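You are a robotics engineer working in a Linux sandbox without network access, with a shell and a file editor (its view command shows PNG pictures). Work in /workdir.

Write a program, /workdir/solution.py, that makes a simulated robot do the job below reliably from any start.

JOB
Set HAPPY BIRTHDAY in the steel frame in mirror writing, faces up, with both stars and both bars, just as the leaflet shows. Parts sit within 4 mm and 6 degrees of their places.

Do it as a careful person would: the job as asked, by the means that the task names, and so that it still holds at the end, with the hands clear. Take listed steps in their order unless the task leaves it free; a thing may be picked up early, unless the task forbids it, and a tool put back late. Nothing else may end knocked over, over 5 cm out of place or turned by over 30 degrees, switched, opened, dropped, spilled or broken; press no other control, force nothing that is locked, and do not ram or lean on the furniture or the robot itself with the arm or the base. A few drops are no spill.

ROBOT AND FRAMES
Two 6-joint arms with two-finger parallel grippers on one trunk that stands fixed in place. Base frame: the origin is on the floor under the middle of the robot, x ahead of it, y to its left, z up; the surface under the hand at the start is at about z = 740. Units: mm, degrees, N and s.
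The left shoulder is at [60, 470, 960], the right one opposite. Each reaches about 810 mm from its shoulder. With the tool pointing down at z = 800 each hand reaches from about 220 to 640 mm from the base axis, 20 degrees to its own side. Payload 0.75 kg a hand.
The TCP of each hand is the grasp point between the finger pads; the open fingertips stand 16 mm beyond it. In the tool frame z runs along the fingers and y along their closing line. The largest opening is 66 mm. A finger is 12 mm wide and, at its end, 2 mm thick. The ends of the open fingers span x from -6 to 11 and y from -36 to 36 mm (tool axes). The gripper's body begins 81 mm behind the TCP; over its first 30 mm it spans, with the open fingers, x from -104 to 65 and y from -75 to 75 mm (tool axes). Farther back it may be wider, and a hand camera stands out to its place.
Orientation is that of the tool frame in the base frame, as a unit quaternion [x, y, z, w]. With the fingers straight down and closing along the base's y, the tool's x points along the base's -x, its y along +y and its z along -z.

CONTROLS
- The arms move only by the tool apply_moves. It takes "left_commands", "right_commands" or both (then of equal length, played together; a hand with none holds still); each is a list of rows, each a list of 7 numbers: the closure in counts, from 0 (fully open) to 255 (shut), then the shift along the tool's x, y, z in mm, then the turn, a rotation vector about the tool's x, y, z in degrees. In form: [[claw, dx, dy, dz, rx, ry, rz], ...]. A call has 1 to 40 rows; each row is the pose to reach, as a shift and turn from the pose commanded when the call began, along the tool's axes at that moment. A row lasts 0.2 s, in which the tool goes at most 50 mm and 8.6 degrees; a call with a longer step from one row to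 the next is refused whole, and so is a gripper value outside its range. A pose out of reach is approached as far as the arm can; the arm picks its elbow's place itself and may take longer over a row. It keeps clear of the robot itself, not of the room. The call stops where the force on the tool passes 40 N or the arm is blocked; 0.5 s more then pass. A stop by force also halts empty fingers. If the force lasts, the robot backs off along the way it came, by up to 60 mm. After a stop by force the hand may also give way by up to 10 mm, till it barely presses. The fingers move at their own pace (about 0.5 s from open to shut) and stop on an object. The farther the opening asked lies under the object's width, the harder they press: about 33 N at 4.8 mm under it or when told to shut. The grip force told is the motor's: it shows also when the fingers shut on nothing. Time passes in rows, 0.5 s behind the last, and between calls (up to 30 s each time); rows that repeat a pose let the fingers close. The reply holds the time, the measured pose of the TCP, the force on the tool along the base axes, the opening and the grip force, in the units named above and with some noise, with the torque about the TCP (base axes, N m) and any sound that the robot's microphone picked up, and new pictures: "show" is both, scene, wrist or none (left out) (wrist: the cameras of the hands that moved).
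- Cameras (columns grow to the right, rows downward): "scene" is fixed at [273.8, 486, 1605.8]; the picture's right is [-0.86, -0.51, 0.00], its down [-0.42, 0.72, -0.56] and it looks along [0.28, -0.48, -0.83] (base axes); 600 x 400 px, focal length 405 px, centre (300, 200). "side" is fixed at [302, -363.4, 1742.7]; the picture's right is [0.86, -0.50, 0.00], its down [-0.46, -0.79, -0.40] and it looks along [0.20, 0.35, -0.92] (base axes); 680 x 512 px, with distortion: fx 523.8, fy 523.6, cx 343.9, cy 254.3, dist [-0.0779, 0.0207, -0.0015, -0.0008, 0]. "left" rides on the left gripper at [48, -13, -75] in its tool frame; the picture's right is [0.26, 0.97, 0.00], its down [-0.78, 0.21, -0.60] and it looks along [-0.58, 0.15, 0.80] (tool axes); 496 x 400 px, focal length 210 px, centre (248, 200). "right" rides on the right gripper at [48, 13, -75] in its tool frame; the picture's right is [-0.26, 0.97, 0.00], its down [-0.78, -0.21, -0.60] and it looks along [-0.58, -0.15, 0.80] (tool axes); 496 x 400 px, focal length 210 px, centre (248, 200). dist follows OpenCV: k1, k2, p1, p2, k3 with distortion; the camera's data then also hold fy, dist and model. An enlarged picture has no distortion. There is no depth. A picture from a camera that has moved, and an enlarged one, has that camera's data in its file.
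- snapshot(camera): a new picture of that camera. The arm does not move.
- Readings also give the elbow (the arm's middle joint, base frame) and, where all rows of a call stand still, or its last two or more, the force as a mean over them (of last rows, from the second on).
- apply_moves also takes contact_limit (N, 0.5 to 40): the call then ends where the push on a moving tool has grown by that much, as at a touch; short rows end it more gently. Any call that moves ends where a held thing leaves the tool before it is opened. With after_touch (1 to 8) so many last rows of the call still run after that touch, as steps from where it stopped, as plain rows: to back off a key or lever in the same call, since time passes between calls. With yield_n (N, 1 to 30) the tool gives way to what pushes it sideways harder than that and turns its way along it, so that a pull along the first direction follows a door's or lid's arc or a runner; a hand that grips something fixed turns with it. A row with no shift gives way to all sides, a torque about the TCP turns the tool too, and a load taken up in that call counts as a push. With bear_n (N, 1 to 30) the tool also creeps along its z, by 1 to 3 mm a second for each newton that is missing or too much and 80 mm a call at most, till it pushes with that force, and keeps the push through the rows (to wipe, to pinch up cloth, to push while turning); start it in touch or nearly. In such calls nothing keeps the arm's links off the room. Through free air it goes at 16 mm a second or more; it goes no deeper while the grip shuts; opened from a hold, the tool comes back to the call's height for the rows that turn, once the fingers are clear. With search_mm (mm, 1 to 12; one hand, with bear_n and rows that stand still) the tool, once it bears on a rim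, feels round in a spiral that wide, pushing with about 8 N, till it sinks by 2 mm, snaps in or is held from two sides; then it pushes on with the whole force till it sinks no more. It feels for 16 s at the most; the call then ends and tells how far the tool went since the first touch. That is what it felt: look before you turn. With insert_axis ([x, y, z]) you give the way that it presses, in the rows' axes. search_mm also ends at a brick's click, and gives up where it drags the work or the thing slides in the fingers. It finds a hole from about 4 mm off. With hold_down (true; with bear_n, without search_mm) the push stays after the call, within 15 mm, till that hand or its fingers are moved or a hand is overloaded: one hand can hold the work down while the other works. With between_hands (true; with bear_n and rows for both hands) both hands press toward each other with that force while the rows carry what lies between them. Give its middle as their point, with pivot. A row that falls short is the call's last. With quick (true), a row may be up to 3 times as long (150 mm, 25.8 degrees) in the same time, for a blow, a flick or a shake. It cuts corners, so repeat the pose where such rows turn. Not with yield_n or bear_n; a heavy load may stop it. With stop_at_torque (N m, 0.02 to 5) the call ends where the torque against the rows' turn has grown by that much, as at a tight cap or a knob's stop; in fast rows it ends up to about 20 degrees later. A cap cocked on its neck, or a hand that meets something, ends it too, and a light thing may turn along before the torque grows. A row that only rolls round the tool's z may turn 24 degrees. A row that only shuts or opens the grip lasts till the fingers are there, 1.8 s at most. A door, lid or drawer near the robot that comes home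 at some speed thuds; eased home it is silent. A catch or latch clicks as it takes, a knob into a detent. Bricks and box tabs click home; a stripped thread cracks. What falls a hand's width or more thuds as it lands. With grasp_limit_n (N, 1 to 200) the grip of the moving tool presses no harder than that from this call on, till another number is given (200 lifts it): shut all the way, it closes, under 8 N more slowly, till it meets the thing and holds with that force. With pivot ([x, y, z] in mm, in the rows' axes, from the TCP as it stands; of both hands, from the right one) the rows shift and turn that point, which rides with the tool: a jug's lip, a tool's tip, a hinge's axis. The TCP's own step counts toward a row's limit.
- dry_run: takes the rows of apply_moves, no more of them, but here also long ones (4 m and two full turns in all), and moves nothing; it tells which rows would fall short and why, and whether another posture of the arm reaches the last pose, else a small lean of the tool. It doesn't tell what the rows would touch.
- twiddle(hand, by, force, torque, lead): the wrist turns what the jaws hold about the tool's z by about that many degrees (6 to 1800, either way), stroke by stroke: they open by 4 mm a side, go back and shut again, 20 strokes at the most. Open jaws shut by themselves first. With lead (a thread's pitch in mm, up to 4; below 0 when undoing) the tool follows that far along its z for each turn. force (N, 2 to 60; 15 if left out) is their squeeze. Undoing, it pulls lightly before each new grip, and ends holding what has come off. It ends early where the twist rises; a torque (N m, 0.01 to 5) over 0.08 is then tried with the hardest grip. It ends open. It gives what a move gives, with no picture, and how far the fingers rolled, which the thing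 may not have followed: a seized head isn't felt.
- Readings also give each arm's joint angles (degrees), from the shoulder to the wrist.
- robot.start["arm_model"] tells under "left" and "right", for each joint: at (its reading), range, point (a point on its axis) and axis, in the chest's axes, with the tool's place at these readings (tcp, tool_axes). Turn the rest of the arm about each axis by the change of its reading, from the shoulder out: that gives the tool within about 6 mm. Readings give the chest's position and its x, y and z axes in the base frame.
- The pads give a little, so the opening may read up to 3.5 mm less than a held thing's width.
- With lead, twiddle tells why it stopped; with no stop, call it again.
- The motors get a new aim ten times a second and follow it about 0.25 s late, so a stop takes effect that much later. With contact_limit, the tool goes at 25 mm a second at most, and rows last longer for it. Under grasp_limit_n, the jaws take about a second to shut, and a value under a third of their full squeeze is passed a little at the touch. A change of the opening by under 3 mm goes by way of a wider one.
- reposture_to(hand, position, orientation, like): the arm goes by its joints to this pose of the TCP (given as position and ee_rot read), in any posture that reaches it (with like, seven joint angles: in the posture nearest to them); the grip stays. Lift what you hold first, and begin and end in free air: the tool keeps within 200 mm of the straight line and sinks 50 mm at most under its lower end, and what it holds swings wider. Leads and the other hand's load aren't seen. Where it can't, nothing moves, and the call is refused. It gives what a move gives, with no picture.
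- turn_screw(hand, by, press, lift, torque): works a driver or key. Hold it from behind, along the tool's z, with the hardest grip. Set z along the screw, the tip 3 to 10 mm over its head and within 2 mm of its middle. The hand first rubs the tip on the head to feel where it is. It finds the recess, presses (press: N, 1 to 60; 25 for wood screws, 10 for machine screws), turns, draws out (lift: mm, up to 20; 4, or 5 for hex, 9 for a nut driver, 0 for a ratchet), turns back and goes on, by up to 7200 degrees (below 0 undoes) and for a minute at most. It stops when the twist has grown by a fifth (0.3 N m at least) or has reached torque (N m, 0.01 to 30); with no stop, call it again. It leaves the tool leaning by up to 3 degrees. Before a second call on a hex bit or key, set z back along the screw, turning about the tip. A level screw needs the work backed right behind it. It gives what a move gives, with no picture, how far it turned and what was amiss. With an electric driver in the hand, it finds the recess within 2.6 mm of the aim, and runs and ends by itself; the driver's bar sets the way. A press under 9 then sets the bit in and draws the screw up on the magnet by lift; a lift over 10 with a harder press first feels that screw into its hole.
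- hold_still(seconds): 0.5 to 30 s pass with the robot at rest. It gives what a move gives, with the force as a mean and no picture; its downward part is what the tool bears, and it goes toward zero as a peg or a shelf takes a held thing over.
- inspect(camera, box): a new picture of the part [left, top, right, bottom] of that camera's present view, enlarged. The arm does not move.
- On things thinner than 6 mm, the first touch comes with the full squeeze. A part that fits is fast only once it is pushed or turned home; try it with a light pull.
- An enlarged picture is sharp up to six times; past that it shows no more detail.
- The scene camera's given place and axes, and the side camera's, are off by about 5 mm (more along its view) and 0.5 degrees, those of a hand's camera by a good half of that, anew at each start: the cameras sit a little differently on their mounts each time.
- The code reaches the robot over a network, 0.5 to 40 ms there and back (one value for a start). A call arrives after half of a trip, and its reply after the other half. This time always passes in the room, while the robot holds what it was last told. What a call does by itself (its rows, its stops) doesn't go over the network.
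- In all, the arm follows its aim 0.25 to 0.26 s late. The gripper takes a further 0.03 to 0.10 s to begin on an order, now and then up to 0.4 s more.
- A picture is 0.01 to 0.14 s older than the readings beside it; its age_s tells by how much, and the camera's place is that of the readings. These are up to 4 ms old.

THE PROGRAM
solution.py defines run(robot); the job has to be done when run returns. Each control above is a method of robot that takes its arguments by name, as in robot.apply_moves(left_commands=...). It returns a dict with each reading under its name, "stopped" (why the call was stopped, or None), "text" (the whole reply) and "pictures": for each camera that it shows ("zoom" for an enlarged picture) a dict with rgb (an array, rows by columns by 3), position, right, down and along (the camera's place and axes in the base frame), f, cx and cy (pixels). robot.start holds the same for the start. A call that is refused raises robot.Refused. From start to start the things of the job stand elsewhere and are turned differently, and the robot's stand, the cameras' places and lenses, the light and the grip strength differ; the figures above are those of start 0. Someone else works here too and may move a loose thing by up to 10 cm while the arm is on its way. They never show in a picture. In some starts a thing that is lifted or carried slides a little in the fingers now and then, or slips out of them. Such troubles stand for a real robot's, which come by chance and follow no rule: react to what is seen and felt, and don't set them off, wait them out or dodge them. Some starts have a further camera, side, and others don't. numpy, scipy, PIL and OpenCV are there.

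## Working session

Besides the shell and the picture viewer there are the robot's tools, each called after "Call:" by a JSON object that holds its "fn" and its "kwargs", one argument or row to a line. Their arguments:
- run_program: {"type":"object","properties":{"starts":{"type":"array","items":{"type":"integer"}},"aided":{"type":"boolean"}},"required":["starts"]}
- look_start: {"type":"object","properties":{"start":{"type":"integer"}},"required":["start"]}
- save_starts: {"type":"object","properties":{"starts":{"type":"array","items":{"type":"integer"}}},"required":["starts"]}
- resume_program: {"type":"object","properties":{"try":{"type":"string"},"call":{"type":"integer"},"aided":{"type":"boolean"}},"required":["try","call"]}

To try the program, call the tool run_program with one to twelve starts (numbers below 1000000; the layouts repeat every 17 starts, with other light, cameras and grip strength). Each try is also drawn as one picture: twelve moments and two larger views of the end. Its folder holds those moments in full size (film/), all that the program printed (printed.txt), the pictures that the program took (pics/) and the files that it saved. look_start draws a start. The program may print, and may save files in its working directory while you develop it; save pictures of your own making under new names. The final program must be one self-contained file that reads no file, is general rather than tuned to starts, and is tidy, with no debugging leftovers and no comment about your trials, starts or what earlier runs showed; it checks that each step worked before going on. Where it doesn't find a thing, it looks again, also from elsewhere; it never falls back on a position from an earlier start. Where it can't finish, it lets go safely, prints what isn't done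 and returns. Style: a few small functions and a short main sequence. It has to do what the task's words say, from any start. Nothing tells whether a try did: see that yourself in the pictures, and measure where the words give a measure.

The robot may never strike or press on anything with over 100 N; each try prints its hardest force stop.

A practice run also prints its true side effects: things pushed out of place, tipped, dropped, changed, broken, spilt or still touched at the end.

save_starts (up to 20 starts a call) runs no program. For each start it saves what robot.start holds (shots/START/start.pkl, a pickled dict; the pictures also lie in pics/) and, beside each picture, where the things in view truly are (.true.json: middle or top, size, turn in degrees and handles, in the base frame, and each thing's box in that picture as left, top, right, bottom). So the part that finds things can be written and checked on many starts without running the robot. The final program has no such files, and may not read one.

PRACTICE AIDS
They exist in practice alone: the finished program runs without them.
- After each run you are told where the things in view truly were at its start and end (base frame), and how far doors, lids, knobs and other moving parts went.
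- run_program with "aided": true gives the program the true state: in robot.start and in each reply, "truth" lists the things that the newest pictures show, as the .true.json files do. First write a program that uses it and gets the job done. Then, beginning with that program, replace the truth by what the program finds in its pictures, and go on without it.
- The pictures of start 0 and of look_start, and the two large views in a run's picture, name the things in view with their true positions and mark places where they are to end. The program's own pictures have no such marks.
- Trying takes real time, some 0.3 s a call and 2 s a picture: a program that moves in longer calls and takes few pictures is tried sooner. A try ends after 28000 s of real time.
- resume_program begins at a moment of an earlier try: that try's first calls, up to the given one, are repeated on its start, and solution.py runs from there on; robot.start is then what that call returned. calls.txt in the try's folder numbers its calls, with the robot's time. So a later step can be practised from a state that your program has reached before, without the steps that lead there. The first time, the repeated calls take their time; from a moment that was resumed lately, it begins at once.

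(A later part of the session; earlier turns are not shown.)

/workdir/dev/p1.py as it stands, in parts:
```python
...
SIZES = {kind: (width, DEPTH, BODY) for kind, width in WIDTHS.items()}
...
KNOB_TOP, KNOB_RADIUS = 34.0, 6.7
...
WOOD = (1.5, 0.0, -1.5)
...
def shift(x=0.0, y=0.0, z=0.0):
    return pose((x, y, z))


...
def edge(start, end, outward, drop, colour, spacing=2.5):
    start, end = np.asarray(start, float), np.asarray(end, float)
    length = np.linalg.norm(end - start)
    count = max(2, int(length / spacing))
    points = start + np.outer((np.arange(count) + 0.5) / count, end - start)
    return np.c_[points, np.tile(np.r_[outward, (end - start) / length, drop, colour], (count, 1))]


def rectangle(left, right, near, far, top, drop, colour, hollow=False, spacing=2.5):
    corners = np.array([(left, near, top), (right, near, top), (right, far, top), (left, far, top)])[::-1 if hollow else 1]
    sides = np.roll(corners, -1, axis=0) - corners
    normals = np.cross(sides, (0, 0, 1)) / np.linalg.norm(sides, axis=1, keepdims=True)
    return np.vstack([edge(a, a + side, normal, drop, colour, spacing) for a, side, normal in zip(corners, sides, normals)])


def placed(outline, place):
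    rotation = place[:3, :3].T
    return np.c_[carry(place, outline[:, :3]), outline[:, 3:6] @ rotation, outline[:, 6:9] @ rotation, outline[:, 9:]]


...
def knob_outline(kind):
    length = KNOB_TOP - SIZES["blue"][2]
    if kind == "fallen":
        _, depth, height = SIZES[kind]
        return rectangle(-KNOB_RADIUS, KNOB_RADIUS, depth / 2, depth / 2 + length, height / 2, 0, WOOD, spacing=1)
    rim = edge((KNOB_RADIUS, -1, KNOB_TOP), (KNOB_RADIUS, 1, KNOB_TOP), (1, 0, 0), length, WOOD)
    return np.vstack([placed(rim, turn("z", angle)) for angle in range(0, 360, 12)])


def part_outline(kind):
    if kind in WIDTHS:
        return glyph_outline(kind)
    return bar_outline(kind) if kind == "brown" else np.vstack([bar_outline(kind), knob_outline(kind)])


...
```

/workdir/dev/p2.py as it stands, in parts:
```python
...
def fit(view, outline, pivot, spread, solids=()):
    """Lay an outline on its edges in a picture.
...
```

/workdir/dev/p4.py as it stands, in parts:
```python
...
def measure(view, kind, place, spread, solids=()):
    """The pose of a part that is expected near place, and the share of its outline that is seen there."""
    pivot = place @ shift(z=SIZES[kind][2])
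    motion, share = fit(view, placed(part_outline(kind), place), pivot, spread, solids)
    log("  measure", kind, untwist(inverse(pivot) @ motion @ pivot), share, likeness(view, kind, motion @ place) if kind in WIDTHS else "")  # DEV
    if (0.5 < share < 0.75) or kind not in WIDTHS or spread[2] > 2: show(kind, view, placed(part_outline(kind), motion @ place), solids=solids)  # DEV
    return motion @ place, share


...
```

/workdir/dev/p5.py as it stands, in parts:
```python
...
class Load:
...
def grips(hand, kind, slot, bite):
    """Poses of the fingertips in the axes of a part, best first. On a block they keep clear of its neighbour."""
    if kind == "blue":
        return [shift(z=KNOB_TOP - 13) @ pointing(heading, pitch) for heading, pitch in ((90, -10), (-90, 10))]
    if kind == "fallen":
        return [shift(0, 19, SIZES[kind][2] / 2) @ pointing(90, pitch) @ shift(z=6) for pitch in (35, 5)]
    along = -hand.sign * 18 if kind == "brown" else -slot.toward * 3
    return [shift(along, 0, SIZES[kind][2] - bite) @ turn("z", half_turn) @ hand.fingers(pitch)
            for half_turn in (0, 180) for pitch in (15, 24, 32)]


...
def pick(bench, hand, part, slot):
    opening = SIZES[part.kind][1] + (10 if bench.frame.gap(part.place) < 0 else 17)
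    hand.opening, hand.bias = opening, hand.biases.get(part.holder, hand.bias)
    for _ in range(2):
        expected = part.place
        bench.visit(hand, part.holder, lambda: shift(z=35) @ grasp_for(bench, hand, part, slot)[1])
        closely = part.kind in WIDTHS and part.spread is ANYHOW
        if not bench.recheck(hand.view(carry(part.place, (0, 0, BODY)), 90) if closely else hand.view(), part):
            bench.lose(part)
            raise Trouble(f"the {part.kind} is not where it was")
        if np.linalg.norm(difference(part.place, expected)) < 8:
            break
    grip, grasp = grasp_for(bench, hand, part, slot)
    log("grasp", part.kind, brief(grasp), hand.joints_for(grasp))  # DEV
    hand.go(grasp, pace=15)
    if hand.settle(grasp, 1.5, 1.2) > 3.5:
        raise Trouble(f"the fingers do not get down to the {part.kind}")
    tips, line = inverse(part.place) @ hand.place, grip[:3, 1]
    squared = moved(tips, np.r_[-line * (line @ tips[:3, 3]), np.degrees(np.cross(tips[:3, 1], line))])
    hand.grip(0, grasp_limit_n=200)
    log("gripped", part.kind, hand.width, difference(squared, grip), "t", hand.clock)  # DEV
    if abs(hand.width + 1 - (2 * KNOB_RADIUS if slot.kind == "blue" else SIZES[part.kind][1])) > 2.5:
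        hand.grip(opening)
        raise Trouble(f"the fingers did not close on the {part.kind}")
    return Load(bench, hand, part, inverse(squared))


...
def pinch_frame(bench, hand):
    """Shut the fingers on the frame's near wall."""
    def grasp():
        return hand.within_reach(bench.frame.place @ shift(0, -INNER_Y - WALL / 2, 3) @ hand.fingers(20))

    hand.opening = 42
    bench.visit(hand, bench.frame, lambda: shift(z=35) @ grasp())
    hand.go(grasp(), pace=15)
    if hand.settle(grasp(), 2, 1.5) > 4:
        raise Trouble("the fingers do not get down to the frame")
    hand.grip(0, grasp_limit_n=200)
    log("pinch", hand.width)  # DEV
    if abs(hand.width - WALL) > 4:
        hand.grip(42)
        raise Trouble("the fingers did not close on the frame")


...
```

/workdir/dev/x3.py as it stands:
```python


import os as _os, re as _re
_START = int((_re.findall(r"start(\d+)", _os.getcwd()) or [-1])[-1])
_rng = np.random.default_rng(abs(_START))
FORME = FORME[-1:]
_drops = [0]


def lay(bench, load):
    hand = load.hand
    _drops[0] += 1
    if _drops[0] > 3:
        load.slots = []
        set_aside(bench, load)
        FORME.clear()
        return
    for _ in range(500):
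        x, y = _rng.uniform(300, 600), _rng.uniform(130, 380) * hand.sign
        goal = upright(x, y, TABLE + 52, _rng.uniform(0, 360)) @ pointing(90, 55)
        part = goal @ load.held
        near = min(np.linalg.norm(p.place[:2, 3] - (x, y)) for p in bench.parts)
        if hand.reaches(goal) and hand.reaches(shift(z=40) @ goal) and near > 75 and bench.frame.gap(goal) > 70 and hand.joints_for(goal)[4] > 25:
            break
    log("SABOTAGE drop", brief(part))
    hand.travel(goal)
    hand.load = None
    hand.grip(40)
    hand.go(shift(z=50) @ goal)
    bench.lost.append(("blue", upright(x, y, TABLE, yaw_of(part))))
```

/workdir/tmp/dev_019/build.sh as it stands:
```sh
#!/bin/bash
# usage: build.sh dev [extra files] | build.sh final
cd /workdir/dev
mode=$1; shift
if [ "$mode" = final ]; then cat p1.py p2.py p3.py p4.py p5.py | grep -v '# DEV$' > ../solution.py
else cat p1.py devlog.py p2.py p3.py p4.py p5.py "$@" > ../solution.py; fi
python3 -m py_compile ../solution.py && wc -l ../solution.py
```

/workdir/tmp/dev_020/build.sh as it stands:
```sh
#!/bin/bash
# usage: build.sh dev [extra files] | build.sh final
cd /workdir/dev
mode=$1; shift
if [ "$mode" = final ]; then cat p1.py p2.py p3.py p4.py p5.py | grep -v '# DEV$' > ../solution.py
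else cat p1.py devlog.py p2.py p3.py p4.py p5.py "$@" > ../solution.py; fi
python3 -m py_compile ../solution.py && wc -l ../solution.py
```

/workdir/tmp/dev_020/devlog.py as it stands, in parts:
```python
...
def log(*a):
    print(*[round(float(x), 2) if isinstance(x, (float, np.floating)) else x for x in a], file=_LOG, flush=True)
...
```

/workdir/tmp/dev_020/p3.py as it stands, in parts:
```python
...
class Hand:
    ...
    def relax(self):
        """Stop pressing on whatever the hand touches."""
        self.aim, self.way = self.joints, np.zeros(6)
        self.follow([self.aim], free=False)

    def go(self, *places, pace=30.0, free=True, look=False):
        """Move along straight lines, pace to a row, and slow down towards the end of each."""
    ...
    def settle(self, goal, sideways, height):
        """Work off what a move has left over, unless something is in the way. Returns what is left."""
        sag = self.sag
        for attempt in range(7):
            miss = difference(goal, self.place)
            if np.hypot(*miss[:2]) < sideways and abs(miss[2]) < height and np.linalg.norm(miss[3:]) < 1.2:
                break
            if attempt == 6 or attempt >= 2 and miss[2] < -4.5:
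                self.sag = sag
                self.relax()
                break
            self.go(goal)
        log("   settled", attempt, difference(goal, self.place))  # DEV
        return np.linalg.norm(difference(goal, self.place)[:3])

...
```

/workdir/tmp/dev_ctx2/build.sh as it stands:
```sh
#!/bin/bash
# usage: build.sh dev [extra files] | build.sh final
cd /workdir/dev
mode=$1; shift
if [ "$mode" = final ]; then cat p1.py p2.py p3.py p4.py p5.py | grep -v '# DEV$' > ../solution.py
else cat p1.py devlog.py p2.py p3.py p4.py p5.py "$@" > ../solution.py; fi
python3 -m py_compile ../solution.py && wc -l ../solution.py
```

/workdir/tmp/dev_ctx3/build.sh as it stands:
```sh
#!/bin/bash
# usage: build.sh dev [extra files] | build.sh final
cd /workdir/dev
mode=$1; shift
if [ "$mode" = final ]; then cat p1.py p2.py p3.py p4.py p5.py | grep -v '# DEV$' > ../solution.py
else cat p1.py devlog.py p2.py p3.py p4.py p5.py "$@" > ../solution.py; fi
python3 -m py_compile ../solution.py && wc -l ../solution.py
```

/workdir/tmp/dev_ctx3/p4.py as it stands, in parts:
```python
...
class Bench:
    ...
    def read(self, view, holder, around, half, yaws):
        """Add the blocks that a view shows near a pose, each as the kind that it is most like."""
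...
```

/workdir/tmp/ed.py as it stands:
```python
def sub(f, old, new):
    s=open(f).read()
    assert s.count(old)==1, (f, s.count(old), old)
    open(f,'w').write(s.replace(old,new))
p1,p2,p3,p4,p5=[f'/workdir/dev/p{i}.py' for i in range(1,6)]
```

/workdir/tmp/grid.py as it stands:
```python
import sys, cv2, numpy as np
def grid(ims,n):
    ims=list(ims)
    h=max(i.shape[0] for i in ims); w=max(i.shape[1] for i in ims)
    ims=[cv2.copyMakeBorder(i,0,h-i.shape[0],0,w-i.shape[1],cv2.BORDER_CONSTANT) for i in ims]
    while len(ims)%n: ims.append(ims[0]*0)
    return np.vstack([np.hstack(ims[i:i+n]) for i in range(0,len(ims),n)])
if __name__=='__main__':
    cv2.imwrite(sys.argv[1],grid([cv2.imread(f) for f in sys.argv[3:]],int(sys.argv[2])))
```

Call:
{"fn": "run_program", "kwargs": {
  "starts": [1,2,3,4]
}}

```text
start 1: the program ran to its end; ended at 196 s after 112 calls; force stops 14, the hardest at 53 N; side effects: none; picture: runs/022_start1/film.png
truly, at the start (base frame, mm): steel type frame middle [575.0, -39.0, 751.0], turned -110.0 degrees; star ornament middle [477.0, -255.0, 760.0], turned -102.0 degrees; wood letter h middle [533.0, 161.0, 760.0], turned -87.0 degrees; wood letter a middle [589.0, 304.0, 760.0], turned -87.0 degrees; wood letter p middle [598.0, -281.0, 760.0], turned -102.0 degrees; wood letter p middle [583.0, -350.0, 760.0], turned -102.0 degrees; wood letter y middle [523.0, -337.0, 760.0], turned -102.0 degrees; star ornament middle [462.0, -324.0, 760.0], turned -102.0 degrees; wood letter b middle [595.0, 164.0, 760.0], turned -87.0 degrees; wood letter i middle [468.0, 228.0, 760.0], turned -87.0 degrees; wood letter r middle [569.0, -418.0, 760.0], turned -102.0 degrees; wood letter t middle [537.0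, -268.0, 760.0], turned -102.0 degrees; wood letter h middle [465.0, 298.0, 760.0], turned -87.0 degrees; wood letter d middle [527.0, 301.0, 760.0], turned -87.0 degrees; wood letter a middle [592.0, 234.0, 760.0], turned -87.0 degrees; wood letter y middle [508.0, -405.0, 760.0], turned -102.0 degrees
truly, at the end (base frame, mm): steel type frame middle [345.0, -9.0, 751.0], turned -99.0 degrees; star ornament middle [481.0, -254.0, 760.0], turned -102.0 degrees; wood letter h middle [533.0, 161.0, 760.0], turned -87.0 degrees; wood letter a middle [589.0, 304.0, 760.0], turned -87.0 degrees; wood letter p middle [602.0, -282.0, 760.0], turned -102.0 degrees; wood letter p middle [585.0, -343.0, 760.0], turned -102.0 degrees; wood letter y middle [544.0, -321.0, 760.0], turned -116.0 degrees; star ornament middle [466.0, -323.0, 760.0], turned -102.0 degrees; wood letter b middle [595.0, 164.0, 760.0], turned -87.0 degrees; wood letter i middle [468.0, 228.0, 760.0], turned -87.0 degrees; wood letter r middle [573.0, -417.0, 760.0], turned -102.0 degrees; wood letter t middle [538.0, -265.0, 760.0], turned -96.0 degrees; wood letter h middle [465.0, 298.0, 760.0], turned -87.0 degrees; wood letter d middle [527.0, 301.0, 760.0], turned -87.0 degrees; wood letter a middle [592.0, 234.0, 760.0], turned -87.0 degrees; wood letter y middle [512.0, -404.0, 760.0], turned -102.0 degrees
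Not done: the fingers do not get down to the fallen. Not in place: blue

start 2: the program ran to its end; ended at 304 s after 144 calls; force stops 1, the hardest at 47 N; side effects: none; picture: runs/022_start2/film.png
truly, at the start (base frame, mm): steel type frame middle [601.0, -66.0, 751.0], turned -104.0 degrees; star ornament middle [477.0, -275.0, 760.0], turned -88.0 degrees; wood letter h middle [530.0, 153.0, 760.0], turned -87.0 degrees; wood letter a middle [585.0, 296.0, 760.0], turned -87.0 degrees; wood letter p middle [601.0, -270.0, 760.0], turned -88.0 degrees; wood letter p middle [604.0, -340.0, 760.0], turned -88.0 degrees; wood letter y middle [542.0, -342.0, 760.0], turned -88.0 degrees; star ornament middle [480.0, -345.0, 760.0], turned -88.0 degrees; wood letter b middle [592.0, 156.0, 760.0], turned -87.0 degrees; wood letter i middle [464.0, 220.0, 760.0], turned -87.0 degrees; wood letter r middle [606.0, -410.0, 760.0], turned -88.0 degrees; wood letter t middle [539.0, -272.0, 760.0], turned -88.0 degrees; wood letter h middle [461.0, 290.0, 760.0], turned -87.0 degrees; wood letter d middle [523.0, 293.0, 760.0], turned -87.0 degrees; wood letter a middle [588.0, 226.0, 760.0], turned -87.0 degrees; wood letter y middle [544.0, -412.0, 760.0], turned -88.0 degrees
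truly, at the end (base frame, mm): steel type frame middle [337.0, -29.0, 751.0], turned -98.0 degrees; star ornament middle [470.0, -275.0, 760.0], turned -95.0 degrees; wood letter h middle [530.0, 153.0, 760.0], turned -87.0 degrees; wood letter a middle [585.0, 296.0, 760.0], turned -87.0 degrees; wood letter p middle [601.0, -270.0, 760.0], turned -88.0 degrees; wood letter p middle [604.0, -340.0, 760.0], turned -88.0 degrees; wood letter y middle [542.0, -343.0, 760.0], turned -88.0 degrees; star ornament middle [482.0, -345.0, 760.0], turned -84.0 degrees; wood letter b middle [592.0, 156.0, 760.0], turned -87.0 degrees; wood letter i middle [464.0, 220.0, 760.0], turned -87.0 degrees; wood letter r middle [607.0, -410.0, 760.0], turned -88.0 degrees; wood letter t middle [539.0, -273.0, 760.0], turned -88.0 degrees; wood letter h middle [461.0, 290.0, 760.0], turned -87.0 degrees; wood letter d middle [523.0, 293.0, 760.0], turned -87.0 degrees; wood letter a middle [588.0, 226.0, 760.0], turned -87.0 degrees; wood letter y middle [545.0, -413.0, 760.0], turned -88.0 degrees

start 3: the program ran to its end; ended at 223 s after 118 calls; force stops 18, the hardest at 61 N; side effects: none; picture: runs/022_start3/film.png
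truly, at the start (base frame, mm): steel type frame middle [513.0, -38.0, 751.0], turned -88.0 degrees; star ornament middle [475.0, -228.0, 760.0], turned -101.0 degrees; wood letter h middle [533.0, 152.0, 760.0], turned -91.0 degrees; wood letter a middle [599.0, 290.0, 760.0], turned -91.0 degrees; wood letter p middle [597.0, -251.0, 760.0], turned -101.0 degrees; wood letter p middle [584.0, -319.0, 760.0], turned -101.0 degrees; wood letter y middle [523.0, -308.0, 760.0], turned -101.0 degrees; star ornament middle [462.0, -297.0, 760.0], turned -101.0 degrees; wood letter b middle [595.0, 151.0, 760.0], turned -91.0 degrees; wood letter i middle [473.0, 224.0, 760.0], turned -91.0 degrees; wood letter r middle [571.0, -388.0, 760.0], turned -101.0 degrees; wood letter t middle [536.0, -239.0, 760.0], turned -101.0 degrees; wood letter h middle [475.0, 294.0, 760.0], turned -91.0 degrees; wood letter d middle [537.0, 292.0, 760.0], turned -91.0 degrees; wood letter a middle [597.0, 220.0, 760.0], turned -91.0 degrees; wood letter y middle [510.0, -377.0, 760.0], turned -101.0 degrees
truly, at the end (base frame, mm): steel type frame middle [331.0, -9.0, 751.0], turned -95.0 degrees; star ornament middle [482.0, -232.0, 760.0], turned -98.0 degrees; wood letter h middle [533.0, 152.0, 760.0], turned -91.0 degrees; wood letter a middle [599.0, 290.0, 760.0], turned -91.0 degrees; wood letter p middle [601.0, -251.0, 760.0], turned -100.0 degrees; wood letter p middle [589.0, -320.0, 760.0], turned -101.0 degrees; wood letter y middle [528.0, -309.0, 760.0], turned -100.0 degrees; star ornament middle [467.0, -297.0, 760.0], turned -100.0 degrees; wood letter b middle [595.0, 151.0, 760.0], turned -91.0 degrees; wood letter i middle [473.0, 224.0, 760.0], turned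 -91.0 degrees; wood letter r middle [576.0, -389.0, 760.0], turned -101.0 degrees; wood letter t middle [541.0, -240.0, 760.0], turned -100.0 degrees; wood letter h middle [475.0, 294.0, 760.0], turned -91.0 degrees; wood letter d middle [537.0, 292.0, 760.0], turned -91.0 degrees; wood letter a middle [597.0, 220.0, 760.0], turned -91.0 degrees; wood letter y middle [515.0, -377.0, 760.0], turned -101.0 degrees
Not done: the fingers do not get down to the fallen. Not in place: blue

start 4: the program ran to its end; ended at 215 s after 121 calls; force stops 15, the hardest at 65 N; side effects: none; picture: runs/022_start4/film.png
truly, at the start (base frame, mm): steel type frame middle [608.0, -59.0, 751.0], turned -120.0 degrees; star ornament middle [462.0, -288.0, 760.0], turned -81.0 degrees; wood letter h middle [540.0, 119.0, 760.0], turned -87.0 degrees; wood letter a middle [594.0, 263.0, 760.0], turned -87.0 degrees; wood letter p middle [585.0, -269.0, 760.0], turned -81.0 degrees; wood letter p middle [595.0, -338.0, 760.0], turned -81.0 degrees; wood letter y middle [534.0, -348.0, 760.0], turned -81.0 degrees; star ornament middle [473.0, -357.0, 760.0], turned -81.0 degrees; wood letter b middle [602.0, 123.0, 760.0], turned -87.0 degrees; wood letter i middle [474.0, 186.0, 760.0], turned -87.0 degrees; wood letter r middle [606.0, -407.0, 760.0], turned -81.0 degrees; wood letter t middle [523.0, -278.0, 760.0], turned -81.0 degrees; wood letter h middle [470.0, 256.0, 760.0], turned -87.0 degrees; wood letter d middle [532.0, 259.0, 760.0], turned -87.0 degrees; wood letter a middle [598.0, 193.0, 760.0], turned -87.0 degrees; wood letter y middle [545.0, -417.0, 760.0], turned -81.0 degrees
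truly, at the end (base frame, mm): steel type frame middle [334.0, -36.0, 751.0], turned -99.0 degrees; star ornament middle [462.0, -285.0, 760.0], turned -83.0 degrees; wood letter h middle [540.0, 119.0, 760.0], turned -87.0 degrees; wood letter a middle [594.0, 263.0, 760.0], turned -87.0 degrees; wood letter p middle [584.0, -269.0, 760.0], turned -81.0 degrees; wood letter p middle [594.0, -338.0, 760.0], turned -81.0 degrees; wood letter y middle [540.0, -330.0, 760.0], turned -108.0 degrees; star ornament middle [477.0, -373.0, 760.0], turned -91.0 degrees; wood letter b middle [602.0, 123.0, 760.0], turned -87.0 degrees; wood letter i middle [474.0, 186.0, 760.0], turned -87.0 degrees; wood letter r middle [605.0, -407.0, 760.0], turned -81.0 degrees; wood letter t middle [522.0, -278.0, 760.0], turned -81.0 degrees; wood letter h middle [470.0, 256.0, 760.0], turned -87.0 degrees; wood letter d middle [532.0, 259.0, 760.0], turned -87.0 degrees; wood letter a middle [598.0, 193.0, 760.0], turned -87.0 degrees; wood letter y middle [544.0, -417.0, 760.0], turned -81.0 degrees
Not done: the fingers do not get down to the fallen. Not in place: blue
```

```bash
cd /workdir; cat > tmp/k.sh <<'EOF'
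#!/bin/bash
# k.sh run start from-pattern n [extra grep -v pattern]
grep -v -e ' miss ' -e 'measure [A-Z*]' -e TEXT -e "${5:-zzzz}" /workdir/runs/$1_start$2/log.txt | sed 's/  */ /g; s/\[ /[/g; s/array//g; s/np.float64//g' | awk "/$3/{p=1} p" | cut -c1-${W:-130} | head -$4
EOF
chmod +x tmp/k.sh; for s in 1 3 4; do echo == $s; tmp/k.sh 022 $s SABO 26 align; done; echo == 2;  tmp/k.sh 022 2 SABO 200 align | grep -e SABO -e FOUND -e grasp -e gripped -e TROU -e STOP -e relaxed
```

```text
== 1
SABOTAGE drop [593.23 -191.44 782.98 -64.81 0. 152.4 ]
 [v010_seek ]
 bar blue [603.07 -200.69 740. 0. 0. 152.4 ]
 measure blue [4.77 3.02 -11.97 3.34 7.48 -2.18] 0.51 
 [v011_blue ]
 ends 0.0
 bar blue [603.07 -200.69 740. 0. 0. -27.6 ]
 measure blue [-4.5 -3.29 -11. -2.41 -7.39 -2.14] 0.49 
 [v012_blue ]
 ends 0.0
 bar fallen [603.91 -203.39 740. 0. 0. 152.4 ]
 measure fallen [-0.42 0.7 1.92 -6.01 -2.11 -1.98] 0.93 
 [v013_fallen ]
 ends 0.84
 [v014_seek ]
 bar blue [601.2 -201.47 740. 0. 0. 150.54]
 measure blue [2.68 2.25 -8.37 1. 5.43 -0.65] 0.5 
 [v015_blue ]
 ends 0.0
 bar blue [601.2 -201.47 740. 0. 0. -29.46]
 measure blue [-3.06 -2.35 -9.3 -0.61 -6.19 -0.41] 0.51 
 [v016_blue ]
 ends 0.0
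 bar fallen [602.95 -202.46 740. 0. 0. 150.54]
 measure fallen [-1.81 0.74 2.87 -5.5 -2.01 0.02] 0.92 
 [v017_fallen ]
== 3
SABOTAGE drop [306.59 -195.58 783.92 -67. -0. -71.54]
 [v004_seek ]
 bar blue [332.02 -198.69 740. 0. 0. -74.54]
 measure blue [-3.39 1.73 6.44 -4.03 -3.98 2.93] 0.43 
 [v005_blue ]
 ends 0.03
 bar blue [332.02 -198.69 740. 0. 0. 105.46]
 measure blue [3.51 -1.68 6.46 3.54 4.25 2.92] 0.41 
 [v006_blue ]
 ends 0.03
 bar blue [316.19 -138.61 740. 0. 0. -74.54]
 measure blue [-17.44 1.12 -12.86 -9. 5.35 0.96] 0.28 
 [v007_blue ]
 ends 0.0
 bar blue [316.19 -138.61 740. 0. 0. 105.46]
 measure blue [-0.72 -1.46 -14.7 10.64 -3.31 0.38] 0.31 
 [v008_blue ]
 ends 0.02
 bar fallen [331.39 -196.79 740. 0. 0. -74.54]
 measure fallen [0.82 -0.24 2.17 8.84 1.43 0.19] 0.97 
 [v009_fallen ]
 ends 0.9
 [v010_seek ]
 bar blue [331.51 -198.16 740. 0. 0. -74.24]
 measure blue [7.94 1.12 -10.04 2.61 -0.34 1.74] 0.4 
 [v011_blue ]
== 4
SABOTAGE drop [336.99 -268.86 783.62 -68.69 0. 135.54]
 STOPPED stopped in row 25 (right hand): the held thing left the tool; the commanded pose is now the measured one
LOST blue [421.98 -279.67 810.13 -47.46 30.22 -170.86] t 133.7
TROUBLE the blue slipped out
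 [v011_seek ]
 bar blue [454.62 -332.11 748. 0. 0. 158.34]
 measure blue [-2.85 4.94 6.38 1.8 -12.93 -1.96] 0.62 
 [v012_blue ]
 ends 0.38
 bar blue [454.62 -332.11 748. 0. 0. -21.66]
 measure blue [2.86 -4.95 6.37 -1.8 12.96 -1.96] 0.63 
 [v013_blue ]
 ends 0.38
 bar blue [513.05 -355.12 748. 0. 0. 161.34]
 measure blue [-4.74 7.89 -7.69 1.74 11.2 0.6 ] 0.34 
 [v014_blue ]
 ends 0.28
 bar blue [513.05 -355.12 748. 0. 0. -18.66]
 measure blue [3.43 -7.46 -9.43 -5.79 -12.43 0.72] 0.32 
 [v015_blue ]
 ends 0.13
 bar fallen [455.64 -330.39 748. 0. 0. 158.34]
 measure fallen [0.07 2.59 3.11 6.17 -5.06 1.04] 0.91 
 [v016_fallen ]
 ends 0.75
 [v017_seek ]
== 2
SABOTAGE drop [308.89 -277.49 784.83 -69.15 0. -97.72]
 FOUND fallen [328.35 -275.15 742.44 -5.41 3.03 -93.4 ]
grasp fallen [341.15 -275.07 740.31 178.82 -44.52 177.33] [22.35 48.11 -0.47 19.65 83.13 17.09]
gripped fallen 13.5 [0. 1.18 1.07 0.16 0. 0. ] t 136.0
 relaxed blue [-74.24 -203.73 -7.96 -0.05 0.09 -0.8 ] F [-0.3 -1.9 -0.8] w 13.5
grasp blue [370.03 -267.57 762.56 179.62 9.86 178.3 ] [36. 20.34 34.28 -11.14 26.59 48.05]
gripped blue 13.3 [0. 0.22 0.33 0.1 -0. -0. ] t 160.1
SABOTAGE drop [398.98 -341.93 783.22 -65.1 0. 169.53]
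 FOUND fallen [391.35 -343.34 745.19 -6.57 1.06 171.24]
grasp fallen [389.46 -355.39 751.96 170.29 -43.69 88.83] [-8.51 30.24 42.43 79.95 44.83 14.57]
 STOPPED stopped in row 3 (right hand): the force on the tool passed its limit at 47 N (the readings are from after the stop); the
gripped fallen 13.2 [0. -0.36 0.36 0. 0. -0. ] t 190.2
 relaxed blue [-75.45 -203.73 -6.78 -0.04 -0.09 -0.23] F [0. 0. -1.] w 13.2
grasp blue [371.84 -273.79 765.41 179.42 9.56 -179.73] [34.17 20.18 34.72 -9.92 25.77 42.69]
gripped blue 13.0 [-0. -0.96 -0.54 0.03 -0. -0. ] t 214.3
SABOTAGE drop [519.21 -171.17 782.49 -65.03 0. 37.64]
 FOUND fallen [522.47 -163.17 742.91 4.35 0.16 36.97]
grasp fallen [512.32 -152.98 745.51 -179.59 -33.56 -52.63] [48.18 58.61 -30.38 -33.73 70.95 -65.35]
gripped fallen 13.2 [0. -0.85 0.77 -0.06 -0. -0. ] t 255.9
 relaxed blue [-74.61 -203.04 -7.56 -0.03 0.18 -0.67] F [-0.7 0.9 -1.3] w 13.2
grasp blue [361.71 -261.4 763.18 -179.94 9.87 179.43] [37.38 19.84 35.29 -11.52 25.98 48.5 ]
gripped blue 13.4 [0. 0.67 0.99 0.23 0. -0. ] t 285.9
 relaxed blue [-74.23 -202.17 -5.72 -0.03 -0.14 -0.52] F [-1.1 -0.5 0. ] w 13.4
```

```bash
cd /workdir; for s in 1 3 4; do echo == $s; W=170 tmp/k.sh 022 $s FOUND 14 ; done; grep -m3 -A1 -B2 stopped runs/022_start3/calls.log | cut -c1-330 | sed 's/  */ /g'; python3 tmp/grid.py tmp/g1.png 3 runs/022_start1/v017_fallen.jpg runs/022_start3/v009_fallen.jpg runs/022_start4/v016_fallen.jpg $(for s in 1 3 4; do ls runs/022_start$s/*fallen.jpg | sed -n 3p; done)
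```

```text
== 1
 FOUND fallen [604.49 -202.03 742.97 -5.5 -2. 150.65]
 align right right case [4.93 -5.82 5.23 1.68 -0.83 -1.06] 1.0
 measure fallen [0.16 -1.94 -3.33 -4.03 0.55 0.62] 0.91 
 [v018_fallen ]
 ends 0.71
grasp fallen [598.45 -213.02 742.16 -178.07 -44.53 59.83] [15.45 50.54 -5.92 68.09 32.92 78.37]
 STOPPED stopped in row 4 (right hand): the force on the tool passed its limit at 42 N (the readings are from after the stop); the commanded pose is now the measured one
 settled 2 [-13.3 -1.84 -29.65 -0.66 2.77 0.46]
TROUBLE the fingers do not get down to the fallen
 align right right case [5.68 -6.56 5.99 1.47 -1.33 -1.54] 1.0
 measure fallen [0.27 0.11 0.46 -1.63 0.8 -0.35] 0.89 
 [v019_fallen ]
 ends 0.77
grasp fallen [598.46 -212.67 742.24 -179.06 -46.16 60.02] [15.3 50.67 -4.9 72.58 32.87 73.77]
== 3
 FOUND fallen [333.95 -196.76 742.91 8.04 0.97 -74.25]
 align right frame [6.1 -1.82 8.39 0.63 -2.68 0.19] 0.96
 measure fallen [2.9 1.3 2.13 -5.22 -0.89 -0.16] 0.91 
 [v014_fallen ]
 ends 0.7
grasp fallen [348.84 -196. 750.52 179.88 -32.19 -164.43] [37.4 50.56 -13.66 12.78 86.12 17.52]
 settled 1 [-0.32 0.4 -0.58 0.25 -0.11 -0.14]
gripped fallen 13.1 [0. 0.23 0.57 -0.18 -0. 0. ] t 104.7
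 align right right case [-4.11 9.93 5.95 1.26 -1.9 1.45] 0.19
 [v015_righ ]
 align right right case [-4.55 5.76 6.95 7.84 -7.13 0.14] 0.16
 [v016_righ ]
 align right right case [-4.11 9.93 5.95 1.26 -1.9 1.45] 0.19
 [v017_righ ]
== 4
 FOUND fallen [454.21 -330.28 757.51 -4.32 -2.46 159.26]
 align right right case [-1.43 -0.47 -3.34 -1.82 -1.15 0.47] 0.93
 measure fallen [0.67 -2. -4.21 -4.66 0.22 0.48] 0.89 
 [v021_fallen ]
 ends 0.64
grasp fallen [449.36 -341.52 755.97 -176.96 -43.96 67.61] [-3.29 33.29 30.01 76.77 45.39 43.22]
 settled 2 [-5.74 -5.6 -12.48 -1.36 1.57 -0.37]
TROUBLE the fingers do not get down to the fallen
 align right right case [-2.54 -0.02 -3.24 -1.9 -0.92 0.48] 0.87
 [v022_righ ]
 measure fallen [-0.12 -4.77 -0.54 -6.21 0.18 -0.1 ] 0.91 
 [v023_fallen ]
 ends 0.71
 align right right case [-2.96 0.4 -3.46 -1.86 -0.68 0.56] 0.89
167.1 right cmd [ 468.21 -178.51 816.37] off [-1.41 4.61 -4.47 0.52 0.43 0.47] F [ 4.2 1.7 -4.6] w 28.5
169.0 right cmd [ 469.79 -163.27 784.52] off [-0.59 0.17 3.28 0.32 0.28 -0.28] F [-3.4 -2. 3.2] w 28.5
171.1 right cmd [ 476.49 -168.06 749.82] off [-1.49 11.26 22.18 1.72 -0.5 0.69] F [-2.2 -2.1 4.8] w 28.7 stops so far: 1, the hardest at 40 N stopped in row 5 (right hand): the force on the tool passed its limit at 40 N (the readings are from after the stop); the commanded pose is now the measured one
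172.5 right cmd [ 475.82 -166.22 749.33] off [ 0.98 9.12 23.17 1.58 -0.85 0.18] F [-1.3 -0.6 4.6] w 28.7 stops so far: 2, the hardest at 40 N stopped in row 4 (right hand): the force on the tool passed its limit at 40 N (the readings are from after the stop); the commanded pose is now the measured one
174.2 right cmd [ 475.72 -165.79 749.79] off [ 1.98 8.49 23.21 1.83 -0.8 -0.11] F [-3.9 -1.4 7.3] w 28.9 stops so far: 3, the hardest at 40 N stopped in row 4 (right hand): the force on the tool passed its limit at 40 N (the readings are from after the stop); the commanded pose is now the measured one
175.1 right cmd [ 477.7 -157.3 773. ] off [-0.1 0. 0. -0. -0. 0. ] F [1.3 1.7 0.9] w 28.9 stops so far: 3, the hardest at 40 N
```

View /workdir/tmp/g1.png

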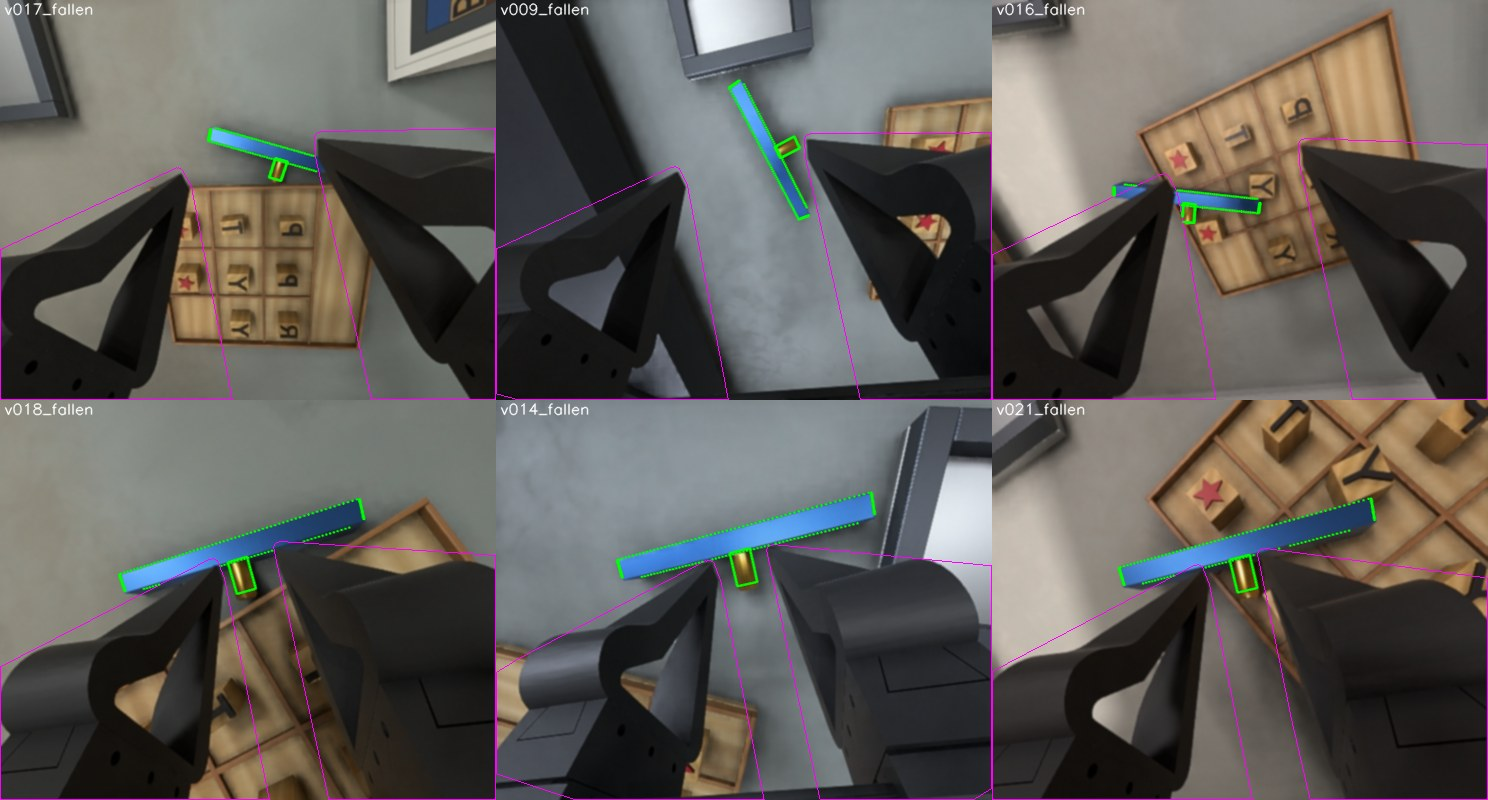

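```bash
cd /workdir; W=150 tmp/k.sh 022 3 'gripped fallen' 70 '\[ v0' | grep -v -e ' bar ' -e 'ends' -e 'measure blue' | head -42
```

```text
gripped fallen 13.1 [0. 0.23 0.57 -0.18 -0. 0. ] t 104.7
 align right right case [-4.11 9.93 5.95 1.26 -1.9 1.45] 0.19
 align right right case [-4.55 5.76 6.95 7.84 -7.13 0.14] 0.16
 align right right case [-4.11 9.93 5.95 1.26 -1.9 1.45] 0.19
 hover blue [-18.56 -187.23 49.44 0.29 0.91 8.49] F [0.9 0.8 1.6] w 13.1
 settled 1 [0.43 -1.29 -0.19 -0.02 -0.07 0.11]
 settled 2 [-4.56 -2.72 -5.63 -0.47 0.91 -0.31]
 steered blue [-20.55 -182.84 -1.43 0.91 0.47 8.67] F [-3. -1. 4.4] w 13.1
 relaxed blue [-20.55 -182.84 -1.43 0.91 0.47 8.67] F [-1.3 -1.3 4.4] w 13.1
 align right right case [-6.31 1.8 5.14 1.11 -1.52 0.84] 0.99
 align right right case [-7.19 1.32 4.89 1.68 -1.38 1.04] 0.96
grasp blue [348.87 -274.17 760.4 -179.62 10.63 178.38] [38.09 20.26 34.95 -15.14 29.92 53.54]
 settled 0 [-0.37 -0.49 0.48 0. -0.22 0. ]
gripped blue 13.3 [0. 0.35 -0.48 -0.22 -0. -0. ] t 132.4
SABOTAGE drop [482.28 -136.45 783.57 -64.78 0. 155.93]
 align right right case [-7.18 1.04 6.71 1.01 -1.7 0.08] 0.99
 measure fallen [-1.41 1.21 1.55 -6.21 0.43 -1.19] 0.89 
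 align right right case [-7.2 0.87 7.73 1.16 -1.77 0.07] 0.97
 measure fallen [-0.84 0.84 2.3 -6.23 -0.33 -0.04] 0.89 
 FOUND fallen [468.7 -152.9 742.42 -6.23 -0.33 154.7 ]
 align right right case [-7.81 -1.01 4.65 1.38 -1.19 -0. ] 0.53
 align right right case [-7.84 -7.47 4.05 -0.95 -0.35 -0.31] 1.0
 measure fallen [0.42 -2.39 -3.5 -3.68 0.3 0.38] 0.93 
grasp fallen [463.28 -163.79 741.41 179.98 -44.92 65.05] [25.85 39.61 20.77 105.98 28.61 42.54]
 settled 2 [-5.16 -8.06 -15.95 -1.07 1.92 -1.13]
TROUBLE the fingers do not get down to the fallen
 align right right case [-10.28 -9.36 1.39 -0.96 0.05 -0.06] 0.95
 measure fallen [-0.77 -5.05 -1.01 -6.87 0.69 -1.08] 0.94 
 align right right case [-13.28 -9.47 -0.63 -0.79 0.43 0.24] 1.0
 measure fallen [0.07 0.19 -0.16 -1.21 0.04 0.04] 0.91 
grasp fallen [467.04 -157.23 739.44 179.19 -52.99 64.5 ] [25.4 42.46 21.85 123.1 36.17 26.04]
 STOPPED stopped in row 5 (right hand): the force on the tool passed its limit at 40 N (the readings are from after the stop); the commanded pose is n
 STOPPED stopped in row 4 (right hand): the force on the tool passed its limit at 40 N (the readings are from after the stop); the commanded pose is n
 STOPPED stopped in row 4 (right hand): the force on the tool passed its limit at 40 N (the readings are from after the stop); the commanded pose is n
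 settled 2 [-4.18 -7.16 -20.71 -1.8 0.72 0.37]
TROUBLE the fingers do not get down to the fallen
 align right right case [-14.93 -9.41 -1.13 -0.87 0.52 0.32] 1.0
 measure fallen [1.82 -3.25 -1.19 -3.32 -0.16 0.61] 0.87 
grasp fallen [467.53 -152.38 738.73 179.02 -56.31 65.3 ] [25.01 44.32 21.37 125.77 40.37 22.63]
 STOPPED stopped in row 4 (right hand): the force on the tool passed its limit at 40 N (the readings are from after the stop); the commanded pose is n
 STOPPED stopped in row 4 (right hand): the force on the tool passed its limit at 45 N (the readings are from after the stop); the commanded pose is n
 STOPPED stopped in row 4 (right hand): the force on the tool passed its limit at 46 N (the readings are from after the stop); the commanded pose is n
```

```bash
cd /workdir; python3 - <<'EOF'
exec(open('/workdir/tmp/ed.py').read())
sub(p1,'''        _, depth, height = SIZES[kind]
        return rectangle(-KNOB_RADIUS, KNOB_RADIUS, depth / 2, depth / 2 + length, height / 2, 0, WOOD, spacing=1)
''','''        _, y, z = np.array(SIZES[kind]) / 2
        return np.vstack([edge((x, y, z), (x, y + length, z), (np.sign(x), 0, 0), 0, WOOD, 0.7)
                          for x in (-KNOB_RADIUS, KNOB_RADIUS)])
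''')
sub(p4,'''    pivot = place @ shift(z=SIZES[kind][2])
    motion, share = fit(view, placed(part_outline(kind), place), pivot, spread, solids)
''','''    pivot, spread = place @ shift(z=SIZES[kind][2]), np.multiply(spread, (1, 1, 1, kind != "fallen", 1, 1))
    motion, share = fit(view, placed(part_outline(kind), place), pivot, spread, solids)
''')
sub(p5,"for pitch in (35, 5)]","for pitch in (28, 5)]")
sub(p3,'''            if attempt == 6 or attempt >= 2 and miss[2] < -4.5:
                self.sag = sag
                self.relax()
                break
            self.go(goal)
''','''            if attempt == 6 or attempt >= 2 and miss[2] < -4.5 or not self.go(goal):
                self.sag = sag
                self.relax()
                break
''')
sub(p5,'''    hand.go(grasp, pace=15)
    if hand.settle(grasp, 1.5, 1.2) > 3.5:
''','''    if not hand.go(grasp, pace=15) or hand.settle(grasp, 1.5, 1.2) > 3.5:
''')
sub(p5,'''    hand.go(grasp(), pace=15)
    if hand.settle(grasp(), 2, 1.5) > 4:
''','''    if not hand.go(grasp(), pace=15) or hand.settle(grasp(), 2, 1.5) > 4:
''')
EOF
dev/build.sh dev x3.py
```

```text
1491 ../solution.py
```

Call:
{"fn": "run_program", "kwargs": {
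  "starts": [1,3,4,5]
}}

```text
start 1: the program ran to its end; ended at 120 s after 61 calls; force stops 0; side effects: none; picture: runs/023_start1/film.png
truly, at the start (base frame, mm): steel type frame middle [575.0, -39.0, 751.0], turned -110.0 degrees; star ornament middle [477.0, -255.0, 760.0], turned -102.0 degrees; wood letter h middle [533.0, 161.0, 760.0], turned -87.0 degrees; wood letter a middle [589.0, 304.0, 760.0], turned -87.0 degrees; wood letter p middle [598.0, -281.0, 760.0], turned -102.0 degrees; wood letter p middle [583.0, -350.0, 760.0], turned -102.0 degrees; wood letter y middle [523.0, -337.0, 760.0], turned -102.0 degrees; star ornament middle [462.0, -324.0, 760.0], turned -102.0 degrees; wood letter b middle [595.0, 164.0, 760.0], turned -87.0 degrees; wood letter i middle [468.0, 228.0, 760.0], turned -87.0 degrees; wood letter r middle [569.0, -418.0, 760.0], turned -102.0 degrees; wood letter t middle [537.0, -268.0, 760.0], turned -102.0 degrees; wood letter h middle [465.0, 298.0, 760.0], turned -87.0 degrees; wood letter d middle [527.0, 301.0, 760.0], turned -87.0 degrees; wood letter a middle [592.0, 234.0, 760.0], turned -87.0 degrees; wood letter y middle [508.0, -405.0, 760.0], turned -102.0 degrees
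truly, at the end (base frame, mm): steel type frame middle [325.0, -25.0, 751.0], turned -99.0 degrees; star ornament middle [477.0, -255.0, 760.0], turned -102.0 degrees; wood letter h middle [533.0, 161.0, 760.0], turned -87.0 degrees; wood letter a middle [589.0, 304.0, 760.0], turned -87.0 degrees; wood letter p middle [598.0, -281.0, 760.0], turned -102.0 degrees; wood letter p middle [573.0, -323.0, 760.0], turned -102.0 degrees; wood letter y middle [523.0, -337.0, 760.0], turned -102.0 degrees; star ornament middle [462.0, -324.0, 760.0], turned -102.0 degrees; wood letter b middle [595.0, 164.0, 760.0], turned -87.0 degrees; wood letter i middle [468.0, 228.0, 760.0], turned -87.0 degrees; wood letter r middle [569.0, -418.0, 760.0], turned -102.0 degrees; wood letter t middle [532.0, -247.0, 760.0], turned -56.0 degrees; wood letter h middle [465.0, 298.0, 760.0], turned -87.0 degrees; wood letter d middle [527.0, 301.0, 760.0], turned -87.0 degrees; wood letter a middle [592.0, 234.0, 760.0], turned -87.0 degrees; wood letter y middle [508.0, -405.0, 760.0], turned -102.0 degrees
Not done: the fallen lies out of reach. Not in place: blue

start 3: the program ran to its end; ended at 319 s after 176 calls; force stops 0; side effects: none; picture: runs/023_start3/film.png
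truly, at the start (base frame, mm): steel type frame middle [513.0, -38.0, 751.0], turned -88.0 degrees; star ornament middle [475.0, -228.0, 760.0], turned -101.0 degrees; wood letter h middle [533.0, 152.0, 760.0], turned -91.0 degrees; wood letter a middle [599.0, 290.0, 760.0], turned -91.0 degrees; wood letter p middle [597.0, -251.0, 760.0], turned -101.0 degrees; wood letter p middle [584.0, -319.0, 760.0], turned -101.0 degrees; wood letter y middle [523.0, -308.0, 760.0], turned -101.0 degrees; star ornament middle [462.0, -297.0, 760.0], turned -101.0 degrees; wood letter b middle [595.0, 151.0, 760.0], turned -91.0 degrees; wood letter i middle [473.0, 224.0, 760.0], turned -91.0 degrees; wood letter r middle [571.0, -388.0, 760.0], turned -101.0 degrees; wood letter t middle [536.0, -239.0, 760.0], turned -101.0 degrees; wood letter h middle [475.0, 294.0, 760.0], turned -91.0 degrees; wood letter d middle [537.0, 292.0, 760.0], turned -91.0 degrees; wood letter a middle [597.0, 220.0, 760.0], turned -91.0 degrees; wood letter y middle [510.0, -377.0, 760.0], turned -101.0 degrees
truly, at the end (base frame, mm): steel type frame middle [333.0, -10.0, 751.0], turned -95.0 degrees; star ornament middle [472.0, -232.0, 760.0], turned -100.0 degrees; wood letter h middle [533.0, 152.0, 760.0], turned -91.0 degrees; wood letter a middle [599.0, 290.0, 760.0], turned -91.0 degrees; wood letter p middle [594.0, -253.0, 760.0], turned -99.0 degrees; wood letter p middle [583.0, -322.0, 760.0], turned -99.0 degrees; wood letter y middle [522.0, -312.0, 760.0], turned -100.0 degrees; star ornament middle [461.0, -301.0, 760.0], turned -100.0 degrees; wood letter b middle [595.0, 151.0, 760.0], turned -91.0 degrees; wood letter i middle [473.0, 224.0, 760.0], turned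 -91.0 degrees; wood letter r middle [571.0, -391.0, 760.0], turned -99.0 degrees; wood letter t middle [534.0, -243.0, 760.0], turned -100.0 degrees; wood letter h middle [475.0, 294.0, 760.0], turned -91.0 degrees; wood letter d middle [537.0, 292.0, 760.0], turned -91.0 degrees; wood letter a middle [597.0, 220.0, 760.0], turned -91.0 degrees; wood letter y middle [510.0, -381.0, 760.0], turned -100.0 degrees

start 4: the program ran to its end; ended at 285 s after 141 calls; force stops 0; side effects: none; picture: runs/023_start4/film.png
truly, at the start (base frame, mm): steel type frame middle [608.0, -59.0, 751.0], turned -120.0 degrees; star ornament middle [462.0, -288.0, 760.0], turned -81.0 degrees; wood letter h middle [540.0, 119.0, 760.0], turned -87.0 degrees; wood letter a middle [594.0, 263.0, 760.0], turned -87.0 degrees; wood letter p middle [585.0, -269.0, 760.0], turned -81.0 degrees; wood letter p middle [595.0, -338.0, 760.0], turned -81.0 degrees; wood letter y middle [534.0, -348.0, 760.0], turned -81.0 degrees; star ornament middle [473.0, -357.0, 760.0], turned -81.0 degrees; wood letter b middle [602.0, 123.0, 760.0], turned -87.0 degrees; wood letter i middle [474.0, 186.0, 760.0], turned -87.0 degrees; wood letter r middle [606.0, -407.0, 760.0], turned -81.0 degrees; wood letter t middle [523.0, -278.0, 760.0], turned -81.0 degrees; wood letter h middle [470.0, 256.0, 760.0], turned -87.0 degrees; wood letter d middle [532.0, 259.0, 760.0], turned -87.0 degrees; wood letter a middle [598.0, 193.0, 760.0], turned -87.0 degrees; wood letter y middle [545.0, -417.0, 760.0], turned -81.0 degrees
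truly, at the end (base frame, mm): steel type frame middle [339.0, -40.0, 751.0], turned -100.0 degrees; star ornament middle [462.0, -288.0, 760.0], turned -81.0 degrees; wood letter h middle [540.0, 119.0, 760.0], turned -87.0 degrees; wood letter a middle [594.0, 263.0, 760.0], turned -87.0 degrees; wood letter p middle [585.0, -269.0, 760.0], turned -81.0 degrees; wood letter p middle [595.0, -338.0, 760.0], turned -81.0 degrees; wood letter y middle [529.0, -344.0, 760.0], turned -87.0 degrees; star ornament middle [403.0, -366.0, 752.0], turned -81.0 degrees; wood letter b middle [602.0, 123.0, 760.0], turned -87.0 degrees; wood letter i middle [474.0, 186.0, 760.0], turned -87.0 degrees; wood letter r middle [606.0, -407.0, 760.0], turned -81.0 degrees; wood letter t middle [525.0, -277.0, 760.0], turned -81.0 degrees; wood letter h middle [470.0, 256.0, 760.0], turned -87.0 degrees; wood letter d middle [532.0, 259.0, 760.0], turned -87.0 degrees; wood letter a middle [598.0, 193.0, 760.0], turned -87.0 degrees; wood letter y middle [545.0, -417.0, 760.0], turned -81.0 degrees

start 5: the program ran to its end; ended at 293 s after 140 calls; force stops 0; side effects: none; picture: runs/023_start5/film.png
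truly, at the start (base frame, mm): steel type frame middle [592.0, -54.0, 751.0], turned -58.0 degrees; star ornament middle [466.0, -286.0, 760.0], turned -81.0 degrees; wood letter h middle [523.0, 151.0, 760.0], turned -91.0 degrees; wood letter a middle [587.0, 290.0, 760.0], turned -91.0 degrees; wood letter p middle [588.0, -266.0, 760.0], turned -81.0 degrees; wood letter p middle [600.0, -335.0, 760.0], turned -81.0 degrees; wood letter y middle [538.0, -345.0, 760.0], turned -81.0 degrees; star ornament middle [477.0, -355.0, 760.0], turned -81.0 degrees; wood letter b middle [585.0, 150.0, 760.0], turned -91.0 degrees; wood letter i middle [462.0, 222.0, 760.0], turned -91.0 degrees; wood letter r middle [611.0, -404.0, 760.0], turned -81.0 degrees; wood letter t middle [527.0, -276.0, 760.0], turned -81.0 degrees; wood letter h middle [463.0, 292.0, 760.0], turned -91.0 degrees; wood letter d middle [525.0, 291.0, 760.0], turned -91.0 degrees; wood letter a middle [586.0, 220.0, 760.0], turned -91.0 degrees; wood letter y middle [550.0, -414.0, 760.0], turned -81.0 degrees
truly, at the end (base frame, mm): steel type frame middle [315.0, -26.0, 751.0], turned -91.0 degrees; star ornament middle [466.0, -286.0, 760.0], turned -81.0 degrees; wood letter h middle [523.0, 151.0, 760.0], turned -91.0 degrees; wood letter a middle [587.0, 290.0, 760.0], turned -91.0 degrees; wood letter p middle [588.0, -266.0, 760.0], turned -81.0 degrees; wood letter p middle [600.0, -335.0, 760.0], turned -81.0 degrees; wood letter y middle [538.0, -345.0, 760.0], turned -81.0 degrees; star ornament middle [477.0, -355.0, 760.0], turned -81.0 degrees; wood letter b middle [585.0, 150.0, 760.0], turned -91.0 degrees; wood letter i middle [462.0, 222.0, 760.0], turned -91.0 degrees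; wood letter r middle [611.0, -404.0, 760.0], turned -81.0 degrees; wood letter t middle [528.0, -275.0, 760.0], turned -81.0 degrees; wood letter h middle [463.0, 292.0, 760.0], turned -91.0 degrees; wood letter d middle [525.0, 291.0, 760.0], turned -91.0 degrees; wood letter a middle [586.0, 220.0, 760.0], turned -91.0 degrees; wood letter y middle [550.0, -414.0, 760.0], turned -81.0 degrees
```

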